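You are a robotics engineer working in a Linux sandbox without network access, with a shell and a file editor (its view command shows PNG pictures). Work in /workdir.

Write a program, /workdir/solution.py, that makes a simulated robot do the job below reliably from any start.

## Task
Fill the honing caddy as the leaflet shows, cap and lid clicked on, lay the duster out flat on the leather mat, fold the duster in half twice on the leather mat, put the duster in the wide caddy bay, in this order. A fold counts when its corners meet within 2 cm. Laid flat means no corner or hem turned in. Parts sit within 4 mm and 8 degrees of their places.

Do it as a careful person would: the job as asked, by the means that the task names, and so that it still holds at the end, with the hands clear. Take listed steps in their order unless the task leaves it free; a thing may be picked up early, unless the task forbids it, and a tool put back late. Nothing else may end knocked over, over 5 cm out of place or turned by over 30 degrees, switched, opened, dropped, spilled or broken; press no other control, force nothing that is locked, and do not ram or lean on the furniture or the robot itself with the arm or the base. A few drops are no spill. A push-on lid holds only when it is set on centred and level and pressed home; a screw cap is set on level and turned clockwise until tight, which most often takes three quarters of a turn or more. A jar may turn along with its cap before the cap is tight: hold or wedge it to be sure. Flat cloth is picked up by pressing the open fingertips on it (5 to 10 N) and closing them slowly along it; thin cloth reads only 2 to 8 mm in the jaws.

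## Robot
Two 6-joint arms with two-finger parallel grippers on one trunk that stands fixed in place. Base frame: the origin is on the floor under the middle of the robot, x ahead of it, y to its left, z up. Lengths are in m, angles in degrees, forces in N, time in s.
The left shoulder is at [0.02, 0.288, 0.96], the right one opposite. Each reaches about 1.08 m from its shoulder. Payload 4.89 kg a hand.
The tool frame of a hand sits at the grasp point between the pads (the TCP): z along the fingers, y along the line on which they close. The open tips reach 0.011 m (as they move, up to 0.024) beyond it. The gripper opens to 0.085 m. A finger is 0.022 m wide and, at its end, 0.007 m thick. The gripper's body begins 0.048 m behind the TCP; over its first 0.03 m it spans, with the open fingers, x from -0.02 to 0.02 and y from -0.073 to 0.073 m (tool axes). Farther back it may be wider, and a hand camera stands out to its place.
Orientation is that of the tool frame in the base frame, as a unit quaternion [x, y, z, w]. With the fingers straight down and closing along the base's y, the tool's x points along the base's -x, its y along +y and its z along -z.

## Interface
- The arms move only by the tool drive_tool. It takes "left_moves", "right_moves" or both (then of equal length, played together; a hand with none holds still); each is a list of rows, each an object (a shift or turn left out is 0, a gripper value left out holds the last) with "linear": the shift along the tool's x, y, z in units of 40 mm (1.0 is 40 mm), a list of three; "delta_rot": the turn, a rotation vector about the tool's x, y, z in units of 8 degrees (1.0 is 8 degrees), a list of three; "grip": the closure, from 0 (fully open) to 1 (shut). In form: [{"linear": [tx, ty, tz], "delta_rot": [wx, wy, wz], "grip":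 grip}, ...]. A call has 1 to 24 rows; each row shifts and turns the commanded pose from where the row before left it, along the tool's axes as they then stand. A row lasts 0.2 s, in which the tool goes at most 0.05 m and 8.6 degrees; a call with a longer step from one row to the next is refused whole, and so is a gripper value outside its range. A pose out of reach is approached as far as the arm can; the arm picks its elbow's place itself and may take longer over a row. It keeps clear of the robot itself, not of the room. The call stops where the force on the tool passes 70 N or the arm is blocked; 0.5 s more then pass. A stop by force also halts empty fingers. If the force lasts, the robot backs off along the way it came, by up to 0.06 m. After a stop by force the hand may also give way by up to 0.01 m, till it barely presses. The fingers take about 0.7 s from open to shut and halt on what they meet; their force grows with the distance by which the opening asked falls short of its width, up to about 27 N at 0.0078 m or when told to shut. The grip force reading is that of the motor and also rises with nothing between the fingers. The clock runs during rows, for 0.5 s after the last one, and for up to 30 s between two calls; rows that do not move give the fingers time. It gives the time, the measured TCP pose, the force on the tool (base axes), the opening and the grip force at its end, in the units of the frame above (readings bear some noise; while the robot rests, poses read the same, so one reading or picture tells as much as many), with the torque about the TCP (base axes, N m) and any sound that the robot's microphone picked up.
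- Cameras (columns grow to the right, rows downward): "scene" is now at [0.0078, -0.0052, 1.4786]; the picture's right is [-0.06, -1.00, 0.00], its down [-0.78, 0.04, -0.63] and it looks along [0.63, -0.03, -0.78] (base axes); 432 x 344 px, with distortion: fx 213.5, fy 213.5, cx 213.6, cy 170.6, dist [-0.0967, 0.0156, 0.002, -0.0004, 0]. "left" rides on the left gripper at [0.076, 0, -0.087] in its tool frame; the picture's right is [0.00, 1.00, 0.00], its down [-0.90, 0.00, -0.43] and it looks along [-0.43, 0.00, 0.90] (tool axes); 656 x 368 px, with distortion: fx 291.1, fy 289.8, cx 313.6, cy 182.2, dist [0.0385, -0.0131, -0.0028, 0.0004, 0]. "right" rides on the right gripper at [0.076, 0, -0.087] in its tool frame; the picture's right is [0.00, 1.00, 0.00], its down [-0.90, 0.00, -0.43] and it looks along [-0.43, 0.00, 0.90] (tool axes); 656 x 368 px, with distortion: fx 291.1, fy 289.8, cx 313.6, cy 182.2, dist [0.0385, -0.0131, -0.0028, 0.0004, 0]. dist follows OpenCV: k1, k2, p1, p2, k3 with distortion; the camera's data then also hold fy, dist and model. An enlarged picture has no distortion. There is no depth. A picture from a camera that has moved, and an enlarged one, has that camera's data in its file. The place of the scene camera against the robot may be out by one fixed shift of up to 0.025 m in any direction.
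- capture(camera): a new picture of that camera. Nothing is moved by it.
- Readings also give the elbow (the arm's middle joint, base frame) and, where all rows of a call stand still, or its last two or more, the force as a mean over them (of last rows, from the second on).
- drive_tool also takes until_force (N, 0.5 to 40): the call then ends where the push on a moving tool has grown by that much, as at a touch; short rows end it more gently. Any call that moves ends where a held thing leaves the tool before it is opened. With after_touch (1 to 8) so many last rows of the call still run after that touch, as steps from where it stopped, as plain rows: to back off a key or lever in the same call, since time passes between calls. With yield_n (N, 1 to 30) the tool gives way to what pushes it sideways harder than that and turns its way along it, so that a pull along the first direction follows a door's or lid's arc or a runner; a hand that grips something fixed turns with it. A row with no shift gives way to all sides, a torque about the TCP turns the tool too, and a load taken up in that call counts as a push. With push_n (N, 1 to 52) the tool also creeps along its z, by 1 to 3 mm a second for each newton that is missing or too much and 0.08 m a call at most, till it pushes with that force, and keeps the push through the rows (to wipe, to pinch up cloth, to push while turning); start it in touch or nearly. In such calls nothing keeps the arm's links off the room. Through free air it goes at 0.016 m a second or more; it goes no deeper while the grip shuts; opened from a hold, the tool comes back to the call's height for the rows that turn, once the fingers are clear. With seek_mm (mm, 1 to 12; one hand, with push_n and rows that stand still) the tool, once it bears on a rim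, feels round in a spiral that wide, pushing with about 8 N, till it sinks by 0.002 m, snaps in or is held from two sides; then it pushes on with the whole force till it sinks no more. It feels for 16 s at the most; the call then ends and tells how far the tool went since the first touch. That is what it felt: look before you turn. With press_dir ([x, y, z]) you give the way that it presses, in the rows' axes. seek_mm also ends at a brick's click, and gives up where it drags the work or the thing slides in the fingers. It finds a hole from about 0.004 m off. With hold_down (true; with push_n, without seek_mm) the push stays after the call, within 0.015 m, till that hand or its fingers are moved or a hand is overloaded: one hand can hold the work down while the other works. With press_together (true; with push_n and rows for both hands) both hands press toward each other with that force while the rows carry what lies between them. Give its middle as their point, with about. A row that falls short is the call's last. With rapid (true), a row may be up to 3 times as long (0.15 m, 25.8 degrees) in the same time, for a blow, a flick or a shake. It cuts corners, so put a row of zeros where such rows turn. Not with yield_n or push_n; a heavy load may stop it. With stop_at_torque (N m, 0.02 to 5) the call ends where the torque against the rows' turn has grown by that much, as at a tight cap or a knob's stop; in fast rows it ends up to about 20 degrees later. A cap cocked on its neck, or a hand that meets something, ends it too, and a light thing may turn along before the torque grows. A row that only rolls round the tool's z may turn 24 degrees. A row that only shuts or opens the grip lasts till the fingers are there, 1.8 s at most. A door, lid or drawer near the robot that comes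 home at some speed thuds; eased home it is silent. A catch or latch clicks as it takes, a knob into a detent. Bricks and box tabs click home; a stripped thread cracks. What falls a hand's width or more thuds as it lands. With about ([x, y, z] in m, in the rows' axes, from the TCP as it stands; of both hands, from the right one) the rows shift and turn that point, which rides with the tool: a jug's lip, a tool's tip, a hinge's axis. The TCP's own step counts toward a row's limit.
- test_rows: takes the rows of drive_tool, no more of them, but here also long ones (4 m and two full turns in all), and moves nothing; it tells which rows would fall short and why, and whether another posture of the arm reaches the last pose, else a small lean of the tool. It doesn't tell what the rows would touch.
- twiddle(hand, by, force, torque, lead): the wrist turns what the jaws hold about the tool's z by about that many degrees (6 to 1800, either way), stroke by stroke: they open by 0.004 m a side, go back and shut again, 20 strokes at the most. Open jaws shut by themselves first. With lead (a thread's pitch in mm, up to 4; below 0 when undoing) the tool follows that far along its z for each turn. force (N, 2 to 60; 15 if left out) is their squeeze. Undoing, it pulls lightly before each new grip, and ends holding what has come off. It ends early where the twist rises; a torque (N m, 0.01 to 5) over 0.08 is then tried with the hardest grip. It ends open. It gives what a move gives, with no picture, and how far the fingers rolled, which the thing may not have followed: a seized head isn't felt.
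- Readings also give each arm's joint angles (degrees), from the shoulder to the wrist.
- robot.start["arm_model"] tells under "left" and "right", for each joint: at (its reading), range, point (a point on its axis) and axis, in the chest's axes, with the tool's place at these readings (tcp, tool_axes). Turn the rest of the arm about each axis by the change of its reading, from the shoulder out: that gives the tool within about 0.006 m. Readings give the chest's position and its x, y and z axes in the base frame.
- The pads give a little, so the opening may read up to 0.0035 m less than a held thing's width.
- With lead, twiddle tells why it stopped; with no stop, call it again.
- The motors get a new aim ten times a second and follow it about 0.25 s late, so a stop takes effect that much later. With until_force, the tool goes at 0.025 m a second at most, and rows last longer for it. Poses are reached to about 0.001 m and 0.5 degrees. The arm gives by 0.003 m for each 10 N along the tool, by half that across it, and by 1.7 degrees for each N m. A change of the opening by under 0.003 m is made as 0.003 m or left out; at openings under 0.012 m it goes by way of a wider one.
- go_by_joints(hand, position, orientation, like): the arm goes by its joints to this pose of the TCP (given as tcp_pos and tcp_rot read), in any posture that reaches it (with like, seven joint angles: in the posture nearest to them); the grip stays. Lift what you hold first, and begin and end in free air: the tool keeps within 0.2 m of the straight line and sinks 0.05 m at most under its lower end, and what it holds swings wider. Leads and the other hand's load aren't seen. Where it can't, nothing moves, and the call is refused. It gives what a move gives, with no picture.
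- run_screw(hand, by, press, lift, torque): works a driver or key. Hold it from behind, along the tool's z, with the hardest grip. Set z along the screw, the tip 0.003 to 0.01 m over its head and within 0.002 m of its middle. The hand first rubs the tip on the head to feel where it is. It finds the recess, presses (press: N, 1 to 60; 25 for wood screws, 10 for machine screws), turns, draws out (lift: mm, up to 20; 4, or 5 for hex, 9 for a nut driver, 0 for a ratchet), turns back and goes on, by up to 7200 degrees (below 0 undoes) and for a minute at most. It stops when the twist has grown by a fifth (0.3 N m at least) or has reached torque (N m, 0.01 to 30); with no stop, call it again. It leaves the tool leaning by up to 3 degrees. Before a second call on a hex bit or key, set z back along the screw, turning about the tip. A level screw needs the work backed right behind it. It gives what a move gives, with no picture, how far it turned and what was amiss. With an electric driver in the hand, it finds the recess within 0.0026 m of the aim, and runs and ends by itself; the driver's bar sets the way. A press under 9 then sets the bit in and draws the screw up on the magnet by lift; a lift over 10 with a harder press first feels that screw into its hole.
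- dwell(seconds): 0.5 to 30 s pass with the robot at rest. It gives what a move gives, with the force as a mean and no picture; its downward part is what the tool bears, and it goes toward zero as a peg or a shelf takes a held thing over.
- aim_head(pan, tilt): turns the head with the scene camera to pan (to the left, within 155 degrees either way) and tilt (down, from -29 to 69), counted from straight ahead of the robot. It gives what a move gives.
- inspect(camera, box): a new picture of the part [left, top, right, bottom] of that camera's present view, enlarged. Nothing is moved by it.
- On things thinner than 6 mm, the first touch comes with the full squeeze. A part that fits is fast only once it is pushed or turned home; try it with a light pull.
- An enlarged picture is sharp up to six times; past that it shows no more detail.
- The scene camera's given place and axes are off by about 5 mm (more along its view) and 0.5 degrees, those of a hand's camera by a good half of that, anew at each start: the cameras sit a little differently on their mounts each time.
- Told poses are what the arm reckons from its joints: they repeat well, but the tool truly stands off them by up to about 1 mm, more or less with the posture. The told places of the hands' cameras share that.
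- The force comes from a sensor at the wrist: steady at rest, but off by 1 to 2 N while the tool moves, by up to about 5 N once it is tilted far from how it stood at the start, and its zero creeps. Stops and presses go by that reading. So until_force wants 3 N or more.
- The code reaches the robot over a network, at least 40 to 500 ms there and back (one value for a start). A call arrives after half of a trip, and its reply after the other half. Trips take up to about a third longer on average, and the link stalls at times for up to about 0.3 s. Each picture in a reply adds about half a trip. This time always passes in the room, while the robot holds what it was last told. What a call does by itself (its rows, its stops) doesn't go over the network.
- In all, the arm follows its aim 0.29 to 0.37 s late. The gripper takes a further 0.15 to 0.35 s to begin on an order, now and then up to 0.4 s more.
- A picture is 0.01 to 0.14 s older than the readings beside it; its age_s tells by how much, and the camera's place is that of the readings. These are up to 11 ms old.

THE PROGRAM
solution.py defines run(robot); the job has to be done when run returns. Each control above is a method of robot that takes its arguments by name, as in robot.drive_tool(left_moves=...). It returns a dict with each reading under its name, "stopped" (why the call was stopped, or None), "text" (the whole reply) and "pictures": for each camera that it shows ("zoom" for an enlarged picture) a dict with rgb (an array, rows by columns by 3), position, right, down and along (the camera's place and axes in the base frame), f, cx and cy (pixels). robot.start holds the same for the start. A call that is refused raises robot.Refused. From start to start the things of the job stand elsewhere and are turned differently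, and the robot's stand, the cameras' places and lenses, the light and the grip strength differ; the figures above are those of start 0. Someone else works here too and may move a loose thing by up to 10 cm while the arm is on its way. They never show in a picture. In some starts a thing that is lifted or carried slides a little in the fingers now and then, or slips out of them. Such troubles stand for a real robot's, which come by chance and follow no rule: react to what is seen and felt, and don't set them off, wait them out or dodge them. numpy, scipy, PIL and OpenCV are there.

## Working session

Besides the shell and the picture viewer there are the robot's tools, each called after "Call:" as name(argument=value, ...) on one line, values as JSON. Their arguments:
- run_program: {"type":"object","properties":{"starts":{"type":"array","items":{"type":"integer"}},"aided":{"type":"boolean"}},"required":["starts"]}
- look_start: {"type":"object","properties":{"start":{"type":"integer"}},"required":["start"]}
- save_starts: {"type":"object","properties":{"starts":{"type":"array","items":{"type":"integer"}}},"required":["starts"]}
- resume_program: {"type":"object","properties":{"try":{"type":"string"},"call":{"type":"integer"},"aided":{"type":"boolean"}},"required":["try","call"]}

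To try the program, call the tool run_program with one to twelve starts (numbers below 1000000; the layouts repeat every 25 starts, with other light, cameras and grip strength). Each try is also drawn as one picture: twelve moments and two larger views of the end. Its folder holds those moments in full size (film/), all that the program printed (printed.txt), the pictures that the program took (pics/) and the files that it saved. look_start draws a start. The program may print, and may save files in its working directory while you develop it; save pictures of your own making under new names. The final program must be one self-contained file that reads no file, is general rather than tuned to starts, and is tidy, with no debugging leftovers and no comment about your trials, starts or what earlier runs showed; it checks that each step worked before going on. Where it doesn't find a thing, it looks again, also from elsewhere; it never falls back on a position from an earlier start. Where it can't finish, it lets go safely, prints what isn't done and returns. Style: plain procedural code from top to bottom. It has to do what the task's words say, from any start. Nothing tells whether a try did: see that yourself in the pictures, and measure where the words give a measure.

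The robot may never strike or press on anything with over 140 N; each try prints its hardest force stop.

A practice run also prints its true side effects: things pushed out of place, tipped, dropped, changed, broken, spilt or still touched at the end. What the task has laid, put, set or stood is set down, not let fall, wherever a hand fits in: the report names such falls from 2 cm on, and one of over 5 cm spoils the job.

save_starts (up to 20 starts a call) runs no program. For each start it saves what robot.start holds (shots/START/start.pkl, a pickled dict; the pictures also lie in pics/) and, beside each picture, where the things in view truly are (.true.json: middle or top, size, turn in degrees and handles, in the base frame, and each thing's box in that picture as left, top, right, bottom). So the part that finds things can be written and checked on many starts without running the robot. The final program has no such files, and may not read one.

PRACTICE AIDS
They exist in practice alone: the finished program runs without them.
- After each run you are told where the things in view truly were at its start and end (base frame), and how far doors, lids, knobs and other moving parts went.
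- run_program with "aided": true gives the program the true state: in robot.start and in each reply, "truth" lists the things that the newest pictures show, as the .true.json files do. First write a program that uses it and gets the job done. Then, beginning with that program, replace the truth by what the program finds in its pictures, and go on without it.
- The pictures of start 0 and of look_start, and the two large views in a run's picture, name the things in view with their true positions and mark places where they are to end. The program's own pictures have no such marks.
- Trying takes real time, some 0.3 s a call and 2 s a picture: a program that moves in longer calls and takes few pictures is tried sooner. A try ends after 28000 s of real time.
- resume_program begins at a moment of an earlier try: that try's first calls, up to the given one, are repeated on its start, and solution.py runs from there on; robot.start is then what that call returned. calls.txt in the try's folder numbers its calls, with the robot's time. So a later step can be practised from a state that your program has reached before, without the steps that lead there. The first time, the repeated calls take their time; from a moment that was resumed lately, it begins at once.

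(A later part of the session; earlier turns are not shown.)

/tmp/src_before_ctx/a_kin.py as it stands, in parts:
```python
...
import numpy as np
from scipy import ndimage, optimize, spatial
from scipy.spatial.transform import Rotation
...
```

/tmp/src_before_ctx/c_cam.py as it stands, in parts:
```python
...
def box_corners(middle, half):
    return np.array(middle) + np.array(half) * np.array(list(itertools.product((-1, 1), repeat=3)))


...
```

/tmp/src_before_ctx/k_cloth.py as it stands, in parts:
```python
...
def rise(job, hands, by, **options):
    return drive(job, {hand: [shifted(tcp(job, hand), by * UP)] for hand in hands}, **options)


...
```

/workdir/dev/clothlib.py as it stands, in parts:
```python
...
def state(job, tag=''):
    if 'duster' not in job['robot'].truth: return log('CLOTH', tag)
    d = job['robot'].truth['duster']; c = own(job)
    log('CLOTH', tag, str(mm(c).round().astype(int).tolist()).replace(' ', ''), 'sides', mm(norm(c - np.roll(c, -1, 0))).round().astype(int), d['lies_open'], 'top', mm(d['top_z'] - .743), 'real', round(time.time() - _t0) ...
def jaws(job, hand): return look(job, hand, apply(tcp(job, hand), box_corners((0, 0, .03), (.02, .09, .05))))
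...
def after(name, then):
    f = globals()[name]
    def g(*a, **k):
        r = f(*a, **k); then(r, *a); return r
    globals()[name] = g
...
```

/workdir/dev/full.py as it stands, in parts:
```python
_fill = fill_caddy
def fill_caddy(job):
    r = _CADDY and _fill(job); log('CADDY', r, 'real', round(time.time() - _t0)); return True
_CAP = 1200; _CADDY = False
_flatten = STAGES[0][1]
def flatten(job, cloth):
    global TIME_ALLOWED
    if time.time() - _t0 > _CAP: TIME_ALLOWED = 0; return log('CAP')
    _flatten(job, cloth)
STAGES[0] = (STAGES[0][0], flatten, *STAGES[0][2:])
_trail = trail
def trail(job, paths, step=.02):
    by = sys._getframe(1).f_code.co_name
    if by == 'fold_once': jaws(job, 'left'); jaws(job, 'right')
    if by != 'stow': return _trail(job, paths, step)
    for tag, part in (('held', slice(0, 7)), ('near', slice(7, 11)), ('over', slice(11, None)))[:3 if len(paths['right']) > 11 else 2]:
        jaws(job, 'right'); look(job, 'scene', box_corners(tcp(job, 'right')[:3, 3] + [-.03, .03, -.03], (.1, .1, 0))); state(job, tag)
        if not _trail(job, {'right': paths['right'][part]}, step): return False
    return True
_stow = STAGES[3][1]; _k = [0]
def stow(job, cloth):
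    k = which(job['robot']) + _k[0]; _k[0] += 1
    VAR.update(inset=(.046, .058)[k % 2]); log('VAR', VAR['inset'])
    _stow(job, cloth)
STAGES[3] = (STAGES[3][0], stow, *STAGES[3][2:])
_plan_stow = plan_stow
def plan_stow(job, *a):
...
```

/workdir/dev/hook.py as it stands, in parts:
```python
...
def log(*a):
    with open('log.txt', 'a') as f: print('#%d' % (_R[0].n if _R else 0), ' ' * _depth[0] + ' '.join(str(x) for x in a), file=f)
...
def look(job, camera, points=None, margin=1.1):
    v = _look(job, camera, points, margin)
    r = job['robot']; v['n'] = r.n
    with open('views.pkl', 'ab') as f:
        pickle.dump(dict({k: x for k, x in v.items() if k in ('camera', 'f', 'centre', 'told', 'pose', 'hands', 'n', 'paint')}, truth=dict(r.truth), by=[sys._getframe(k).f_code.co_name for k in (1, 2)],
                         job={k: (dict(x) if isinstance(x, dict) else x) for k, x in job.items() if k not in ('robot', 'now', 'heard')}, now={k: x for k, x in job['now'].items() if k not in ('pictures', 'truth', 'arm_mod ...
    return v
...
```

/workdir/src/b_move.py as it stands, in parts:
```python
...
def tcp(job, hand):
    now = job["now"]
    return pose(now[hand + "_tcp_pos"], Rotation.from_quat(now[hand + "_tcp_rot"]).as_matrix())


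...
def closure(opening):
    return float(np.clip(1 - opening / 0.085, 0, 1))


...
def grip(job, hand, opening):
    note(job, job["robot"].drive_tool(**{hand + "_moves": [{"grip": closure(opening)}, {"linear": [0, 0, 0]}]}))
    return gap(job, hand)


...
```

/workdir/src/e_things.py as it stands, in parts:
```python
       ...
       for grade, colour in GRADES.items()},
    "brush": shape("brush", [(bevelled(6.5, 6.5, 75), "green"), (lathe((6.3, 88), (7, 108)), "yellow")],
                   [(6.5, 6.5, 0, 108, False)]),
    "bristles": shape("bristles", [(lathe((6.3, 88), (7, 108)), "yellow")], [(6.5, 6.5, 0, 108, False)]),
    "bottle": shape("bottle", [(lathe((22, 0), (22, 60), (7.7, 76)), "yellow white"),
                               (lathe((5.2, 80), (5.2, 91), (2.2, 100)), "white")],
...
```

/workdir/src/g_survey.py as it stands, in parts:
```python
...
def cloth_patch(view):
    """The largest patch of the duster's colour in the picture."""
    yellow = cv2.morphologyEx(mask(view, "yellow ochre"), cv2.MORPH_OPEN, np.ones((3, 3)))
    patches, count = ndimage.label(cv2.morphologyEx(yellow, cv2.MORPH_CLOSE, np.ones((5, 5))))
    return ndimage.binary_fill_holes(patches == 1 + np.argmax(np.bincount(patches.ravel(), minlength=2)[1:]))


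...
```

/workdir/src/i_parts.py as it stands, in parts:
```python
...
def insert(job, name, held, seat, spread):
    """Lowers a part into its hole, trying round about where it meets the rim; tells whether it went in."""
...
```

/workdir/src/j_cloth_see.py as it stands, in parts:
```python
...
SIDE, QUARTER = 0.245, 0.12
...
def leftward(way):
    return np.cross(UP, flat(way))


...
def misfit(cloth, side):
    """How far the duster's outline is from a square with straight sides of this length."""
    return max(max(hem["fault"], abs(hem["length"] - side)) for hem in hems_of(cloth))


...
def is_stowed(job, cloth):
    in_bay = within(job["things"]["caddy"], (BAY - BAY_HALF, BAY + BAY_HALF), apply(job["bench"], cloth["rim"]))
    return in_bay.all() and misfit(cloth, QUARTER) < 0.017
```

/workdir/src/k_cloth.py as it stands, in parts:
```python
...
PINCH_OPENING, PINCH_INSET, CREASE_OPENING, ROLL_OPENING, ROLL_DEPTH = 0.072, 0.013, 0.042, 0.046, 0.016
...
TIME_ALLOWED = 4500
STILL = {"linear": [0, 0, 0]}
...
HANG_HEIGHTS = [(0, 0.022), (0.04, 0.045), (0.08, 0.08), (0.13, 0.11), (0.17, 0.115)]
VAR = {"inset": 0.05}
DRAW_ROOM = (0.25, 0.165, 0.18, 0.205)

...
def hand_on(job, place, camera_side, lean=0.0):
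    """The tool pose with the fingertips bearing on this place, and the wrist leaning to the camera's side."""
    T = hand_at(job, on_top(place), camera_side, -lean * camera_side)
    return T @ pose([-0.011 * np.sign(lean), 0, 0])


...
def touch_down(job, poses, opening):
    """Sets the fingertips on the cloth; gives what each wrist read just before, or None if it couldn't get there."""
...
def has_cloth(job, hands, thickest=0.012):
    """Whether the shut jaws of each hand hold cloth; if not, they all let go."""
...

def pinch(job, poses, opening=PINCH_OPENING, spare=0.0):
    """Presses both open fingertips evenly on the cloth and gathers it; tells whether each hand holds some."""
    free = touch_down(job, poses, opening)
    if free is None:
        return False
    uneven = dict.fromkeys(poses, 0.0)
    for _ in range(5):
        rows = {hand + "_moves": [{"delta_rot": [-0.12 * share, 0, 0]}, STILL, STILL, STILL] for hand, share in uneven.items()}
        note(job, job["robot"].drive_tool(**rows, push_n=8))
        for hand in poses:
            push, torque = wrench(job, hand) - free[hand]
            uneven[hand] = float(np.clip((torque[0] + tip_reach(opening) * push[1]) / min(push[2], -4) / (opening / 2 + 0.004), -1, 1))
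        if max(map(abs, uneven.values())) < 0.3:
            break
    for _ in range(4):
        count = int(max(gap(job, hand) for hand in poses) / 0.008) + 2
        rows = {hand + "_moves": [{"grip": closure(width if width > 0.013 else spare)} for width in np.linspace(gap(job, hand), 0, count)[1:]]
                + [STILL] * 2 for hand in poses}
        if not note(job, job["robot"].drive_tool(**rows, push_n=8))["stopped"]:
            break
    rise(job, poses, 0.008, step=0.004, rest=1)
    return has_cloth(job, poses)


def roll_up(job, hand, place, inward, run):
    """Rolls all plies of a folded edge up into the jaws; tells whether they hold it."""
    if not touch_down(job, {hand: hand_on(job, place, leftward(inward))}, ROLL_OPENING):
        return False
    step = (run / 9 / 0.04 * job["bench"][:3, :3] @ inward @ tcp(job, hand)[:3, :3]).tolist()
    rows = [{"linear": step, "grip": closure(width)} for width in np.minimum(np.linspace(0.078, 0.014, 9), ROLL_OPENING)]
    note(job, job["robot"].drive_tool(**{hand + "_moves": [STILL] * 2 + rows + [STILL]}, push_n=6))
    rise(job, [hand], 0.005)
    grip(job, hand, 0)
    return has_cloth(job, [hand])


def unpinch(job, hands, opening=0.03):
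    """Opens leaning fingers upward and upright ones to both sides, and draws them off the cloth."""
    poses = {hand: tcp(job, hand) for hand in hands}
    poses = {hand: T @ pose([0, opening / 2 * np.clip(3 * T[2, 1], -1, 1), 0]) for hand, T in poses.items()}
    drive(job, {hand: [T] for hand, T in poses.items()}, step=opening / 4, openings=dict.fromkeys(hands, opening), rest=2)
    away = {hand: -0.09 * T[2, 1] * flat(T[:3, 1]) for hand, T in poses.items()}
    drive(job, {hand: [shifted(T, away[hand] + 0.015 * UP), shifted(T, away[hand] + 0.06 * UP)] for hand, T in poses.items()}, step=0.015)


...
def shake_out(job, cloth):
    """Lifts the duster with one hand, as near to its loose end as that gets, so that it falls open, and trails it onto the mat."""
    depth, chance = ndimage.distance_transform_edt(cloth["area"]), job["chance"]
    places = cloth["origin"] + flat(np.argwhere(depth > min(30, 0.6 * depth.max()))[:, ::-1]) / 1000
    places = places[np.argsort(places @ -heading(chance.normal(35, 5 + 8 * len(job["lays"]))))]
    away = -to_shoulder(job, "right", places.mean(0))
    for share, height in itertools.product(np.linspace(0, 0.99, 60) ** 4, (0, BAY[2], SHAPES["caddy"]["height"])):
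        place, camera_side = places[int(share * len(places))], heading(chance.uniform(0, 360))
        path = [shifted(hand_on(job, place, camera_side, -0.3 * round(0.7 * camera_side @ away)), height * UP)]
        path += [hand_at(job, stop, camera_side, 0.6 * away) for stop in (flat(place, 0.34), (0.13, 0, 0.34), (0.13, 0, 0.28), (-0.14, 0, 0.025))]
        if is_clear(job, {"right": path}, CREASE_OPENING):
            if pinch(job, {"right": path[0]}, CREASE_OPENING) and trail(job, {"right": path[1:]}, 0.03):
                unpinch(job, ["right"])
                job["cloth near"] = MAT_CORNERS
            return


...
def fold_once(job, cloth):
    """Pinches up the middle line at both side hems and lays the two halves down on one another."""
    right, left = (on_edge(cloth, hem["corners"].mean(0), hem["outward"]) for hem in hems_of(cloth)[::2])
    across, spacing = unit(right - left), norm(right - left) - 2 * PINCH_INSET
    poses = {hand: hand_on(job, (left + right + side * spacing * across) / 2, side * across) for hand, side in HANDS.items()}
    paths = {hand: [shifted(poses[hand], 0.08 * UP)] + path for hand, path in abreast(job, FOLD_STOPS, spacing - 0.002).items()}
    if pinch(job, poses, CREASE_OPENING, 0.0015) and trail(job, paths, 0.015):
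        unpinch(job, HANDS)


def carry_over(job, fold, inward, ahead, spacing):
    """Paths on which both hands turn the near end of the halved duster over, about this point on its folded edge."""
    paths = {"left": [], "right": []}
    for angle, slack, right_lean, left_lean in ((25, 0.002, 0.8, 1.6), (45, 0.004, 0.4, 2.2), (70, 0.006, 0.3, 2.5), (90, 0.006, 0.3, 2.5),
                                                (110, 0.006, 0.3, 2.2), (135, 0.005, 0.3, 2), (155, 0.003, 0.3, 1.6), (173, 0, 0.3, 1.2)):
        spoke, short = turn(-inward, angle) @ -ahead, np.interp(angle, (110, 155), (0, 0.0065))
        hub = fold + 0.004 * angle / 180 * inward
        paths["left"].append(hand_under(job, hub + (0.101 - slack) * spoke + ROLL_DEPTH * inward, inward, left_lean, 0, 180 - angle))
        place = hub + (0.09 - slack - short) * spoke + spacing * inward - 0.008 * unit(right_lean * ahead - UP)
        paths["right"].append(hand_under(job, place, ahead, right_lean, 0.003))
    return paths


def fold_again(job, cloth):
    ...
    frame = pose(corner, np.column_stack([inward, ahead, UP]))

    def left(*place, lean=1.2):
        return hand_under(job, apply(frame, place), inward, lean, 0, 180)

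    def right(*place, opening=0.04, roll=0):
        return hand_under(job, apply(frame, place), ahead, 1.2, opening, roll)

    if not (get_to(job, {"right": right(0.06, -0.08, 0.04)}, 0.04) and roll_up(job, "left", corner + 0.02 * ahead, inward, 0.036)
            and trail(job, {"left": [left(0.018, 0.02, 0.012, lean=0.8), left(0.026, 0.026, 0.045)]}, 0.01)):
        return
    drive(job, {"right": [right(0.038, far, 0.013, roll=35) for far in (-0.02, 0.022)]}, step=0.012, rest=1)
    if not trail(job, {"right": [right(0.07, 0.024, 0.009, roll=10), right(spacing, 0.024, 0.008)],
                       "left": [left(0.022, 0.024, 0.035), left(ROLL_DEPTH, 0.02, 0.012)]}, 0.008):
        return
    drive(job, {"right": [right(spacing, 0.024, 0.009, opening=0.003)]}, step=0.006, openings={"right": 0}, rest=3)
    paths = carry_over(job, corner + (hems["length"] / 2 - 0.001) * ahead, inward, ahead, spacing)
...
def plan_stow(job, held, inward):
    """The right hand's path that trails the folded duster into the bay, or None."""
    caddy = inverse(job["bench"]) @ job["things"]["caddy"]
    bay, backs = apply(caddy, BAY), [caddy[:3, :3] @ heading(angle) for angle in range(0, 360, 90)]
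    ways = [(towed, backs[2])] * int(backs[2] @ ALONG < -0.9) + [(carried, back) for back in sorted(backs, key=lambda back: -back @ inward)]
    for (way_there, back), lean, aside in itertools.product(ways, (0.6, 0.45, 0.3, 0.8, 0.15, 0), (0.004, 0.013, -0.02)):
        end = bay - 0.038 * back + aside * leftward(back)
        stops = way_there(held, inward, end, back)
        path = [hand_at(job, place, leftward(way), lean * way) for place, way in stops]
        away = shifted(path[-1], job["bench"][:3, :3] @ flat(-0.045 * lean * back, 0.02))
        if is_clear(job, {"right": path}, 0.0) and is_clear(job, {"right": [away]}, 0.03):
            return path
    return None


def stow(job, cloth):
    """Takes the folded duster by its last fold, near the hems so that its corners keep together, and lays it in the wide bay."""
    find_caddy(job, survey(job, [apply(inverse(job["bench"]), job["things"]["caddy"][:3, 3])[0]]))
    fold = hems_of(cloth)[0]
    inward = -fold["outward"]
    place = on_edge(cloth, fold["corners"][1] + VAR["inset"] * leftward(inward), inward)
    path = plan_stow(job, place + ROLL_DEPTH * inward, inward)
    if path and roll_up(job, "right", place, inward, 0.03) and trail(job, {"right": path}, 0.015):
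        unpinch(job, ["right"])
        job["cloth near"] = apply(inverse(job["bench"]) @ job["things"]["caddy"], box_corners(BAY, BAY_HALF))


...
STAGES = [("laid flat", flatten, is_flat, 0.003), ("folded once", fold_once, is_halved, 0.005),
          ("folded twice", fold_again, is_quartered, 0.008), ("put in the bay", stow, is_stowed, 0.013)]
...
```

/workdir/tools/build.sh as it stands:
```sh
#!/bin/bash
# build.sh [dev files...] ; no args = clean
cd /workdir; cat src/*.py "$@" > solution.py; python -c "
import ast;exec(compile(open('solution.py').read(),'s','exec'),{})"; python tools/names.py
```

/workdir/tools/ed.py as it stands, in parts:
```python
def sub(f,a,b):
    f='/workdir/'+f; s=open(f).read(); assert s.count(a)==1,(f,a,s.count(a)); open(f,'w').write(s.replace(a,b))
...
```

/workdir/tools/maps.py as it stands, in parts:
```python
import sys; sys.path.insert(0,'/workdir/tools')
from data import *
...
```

```bash
cd /workdir; python - <<'E'
import sys; sys.path.insert(0,'/workdir/tools')
from ed import *
s=open('src/e_things.py').read(); s=s.replace('"yellow")','"yellow ochre")').replace('"yellow white"','"yellow ochre white"'); open('src/e_things.py','w').write(s)
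f='src/k_cloth.py'
sub(f,'VAR = {"inset": 0.05}\n','')
sub(f,'VAR["inset"]','0.054')
sub(f,'(0, 0.0065))','(0, 0.009))')
sub(f,'def pinch(job, poses, opening=PINCH_OPENING, spare=0.0):','def pinch(job, poses, opening=PINCH_OPENING):')
sub(f,'closure(width if width > 0.013 else spare)','closure(width * (width > 0.013))')
sub(f,'CREASE_OPENING, 0.0015)','CREASE_OPENING)')
s=open(f).read(); a=s.index('def roll_up('); b=s.index('def unpinch(')
s=s[:a]+'''def roll_up(job, hand, place, inward, drag, **push):
    """Draws the top ply back from a folded edge and rolls all plies up into the jaws; tells whether they hold it."""
    if not touch_down(job, {hand: hand_on(job, place, leftward(inward))}, ROLL_OPENING):
        return False
    step = {"linear": (0.1 * job["bench"][:3, :3] @ inward @ tcp(job, hand)[:3, :3]).tolist()}
    note(job, job["robot"].drive_tool(**{hand + "_moves": [STILL] * 2 + [step] * round(drag / 0.004)}, **push))
    rows = [dict(step, grip=closure(ROLL_OPENING - 0.008 * k)) for k in range(1, 5)]
    note(job, job["robot"].drive_tool(**{hand + "_moves": [STILL] + rows + [STILL]}, push_n=6))
    rise(job, [hand], 0.005)
    grip(job, hand, 0)
    return has_cloth(job, [hand])


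'''+s[b:]
open(f,'w').write(s)
sub(f,'inward, 0.036)','inward, 0.02, push_n=6)')
sub(f,'place, inward, 0.03) and trail','place, inward, 0.016) and trail')
sub(f,'(0.004, 0.013, -0.02))','(-0.007, 0.004, 0.013, -0.02))')
sub(f,'bay - 0.038 * back','bay - 0.04 * back')
sub('src/j_cloth_see.py','in_bay.all() and misfit(cloth, QUARTER) < 0.017','in_bay.all() and misfit(cloth, QUARTER) < 0.021')
open('dev/full.py','w').write('''
_fill = fill_caddy
def fill_caddy(job):
    r = _CADDY and _fill(job); log('CADDY', r, 'real', round(time.time() - _t0)); return True
_CAP = 1950; _CADDY = True
_flatten = STAGES[0][1]
def flatten(job, cloth):
    global TIME_ALLOWED
    if time.time() - _t0 > _CAP: TIME_ALLOWED = 0; return log('CAP')
    _flatten(job, cloth)
STAGES[0] = (STAGES[0][0], flatten, *STAGES[0][2:])
_note = note
def note(job, reply):
    _note(job, reply)
    if sys._getframe(1).f_code.co_name == 'roll_up': jaws(job, sys._getframe(1).f_locals['hand']); state(job, 'roll')
    return reply
_trail = trail
def trail(job, paths, step=.02):
    by = sys._getframe(1).f_code.co_name
    if by != 'stow': return _trail(job, paths, step)
    for tag, part in (('held', slice(0, 7)), ('near', slice(7, None))):
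        jaws(job, 'right'); look(job, 'scene', box_corners(tcp(job, 'right')[:3, 3] + [-.03, .03, -.03], (.1, .1, 0))); state(job, tag)
        if not _trail(job, {'right': paths['right'][part]}, step): return False
    return True
after('plan_stow', lambda p, *a: log('VAR lean', p and (len(p), round(float(np.tan(np.arccos(-p[-1][2, 2]))), 2))))
''')
E
cat dev/t_stow.py; python dev/t_stow.py 2>&1 | tail -30; tools/build.sh dev/hook.py dev/clothlib.py dev/full.py
```

```text
from t_reach import *
for inset in (.05,):
    VAR.update(inset=inset); out=[]
    for j in JOBS:
        p=plan_stow(j,np.array([.055-inset,.016,0]),BACK)
        out.append(p and (len(p),round(float(np.tan(np.arccos(-p[-1][2,2]))),2),int(1000*apply(inverse(j['things']['caddy'])@j['bench'],fingertips(j,p[-1]))[1])))
    print(inset,out)
for a,b in towed(np.array([0,.016,0]),BACK,np.array([.33,-.11,0]),-ALONG): print(a,round(bearing(b)))
Traceback (most recent call last):
  File "/workdir/dev/t_stow.py", line 3, in <module>
    VAR.update(inset=inset); out=[]
    ^^^
NameError: name 'VAR' is not defined
undefined ['SNAP'] unused ['U', 'V', '__getattr__', '__init__', 'optimize', 'resumed', 'see']
```

```bash
cd /workdir; sed -i 's/VAR.update(inset=inset); //; s/(.05,)/(.054,)/' dev/t_stow.py; sed -i '$d' dev/t_stow.py; python dev/t_stow.py; grep -n "import" src/a_kin.py; sed -i 's/ndimage, optimize, /ndimage, /' src/a_kin.py; tools/build.sh dev/hook.py dev/clothlib.py dev/full.py
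```

```text
0.054 [(13, 0.6, -13), (13, 0.6, -13), (9, 0.6, 40), (13, 0.45, -3), (13, 0.6, -13), (13, 0.6, -13), (13, 0.3, -12), (13, 0.6, -13), (13, 0.6, -13), (13, 0.6, -13), (13, 0.45, -12), (13, 0.6, -13), (13, 0.6, -13), (13, 0.6, -12), (13, 0.6, -12), (13, 0.6, -13), (13, 0.6, -13), (13, 0.6, -13), (13, 0.6, -13), (13, 0.6, -13), (13, 0.6, -12), (13, 0.45, -12), (13, 0.6, -13), (13, 0.6, -13), (13, 0.6, -12)]
1:import functools
2:import itertools
4:import cv2
5:import numpy as np
6:from scipy import ndimage, optimize, spatial
7:from scipy.spatial.transform import Rotation
undefined ['SNAP'] unused ['U', 'V', '__getattr__', '__init__', 'resumed', 'see']
```

```bash
cd /workdir; sed -i 's/(-0.007, 0.004, 0.013, -0.02))/(0.004, 0.013, -0.02))/; s/0.054 \* leftward(inward)/0.056 * leftward(inward)/' src/k_cloth.py; grep -n "0.056" src/k_cloth.py | cut -c1-120; tools/build.sh dev/hook.py dev/clothlib.py dev/full.py
```

```text
411:    place = on_edge(cloth, fold["corners"][1] + 0.056 * leftward(inward), inward)
undefined ['SNAP'] unused ['U', 'V', '__getattr__', '__init__', 'resumed', 'see']
```

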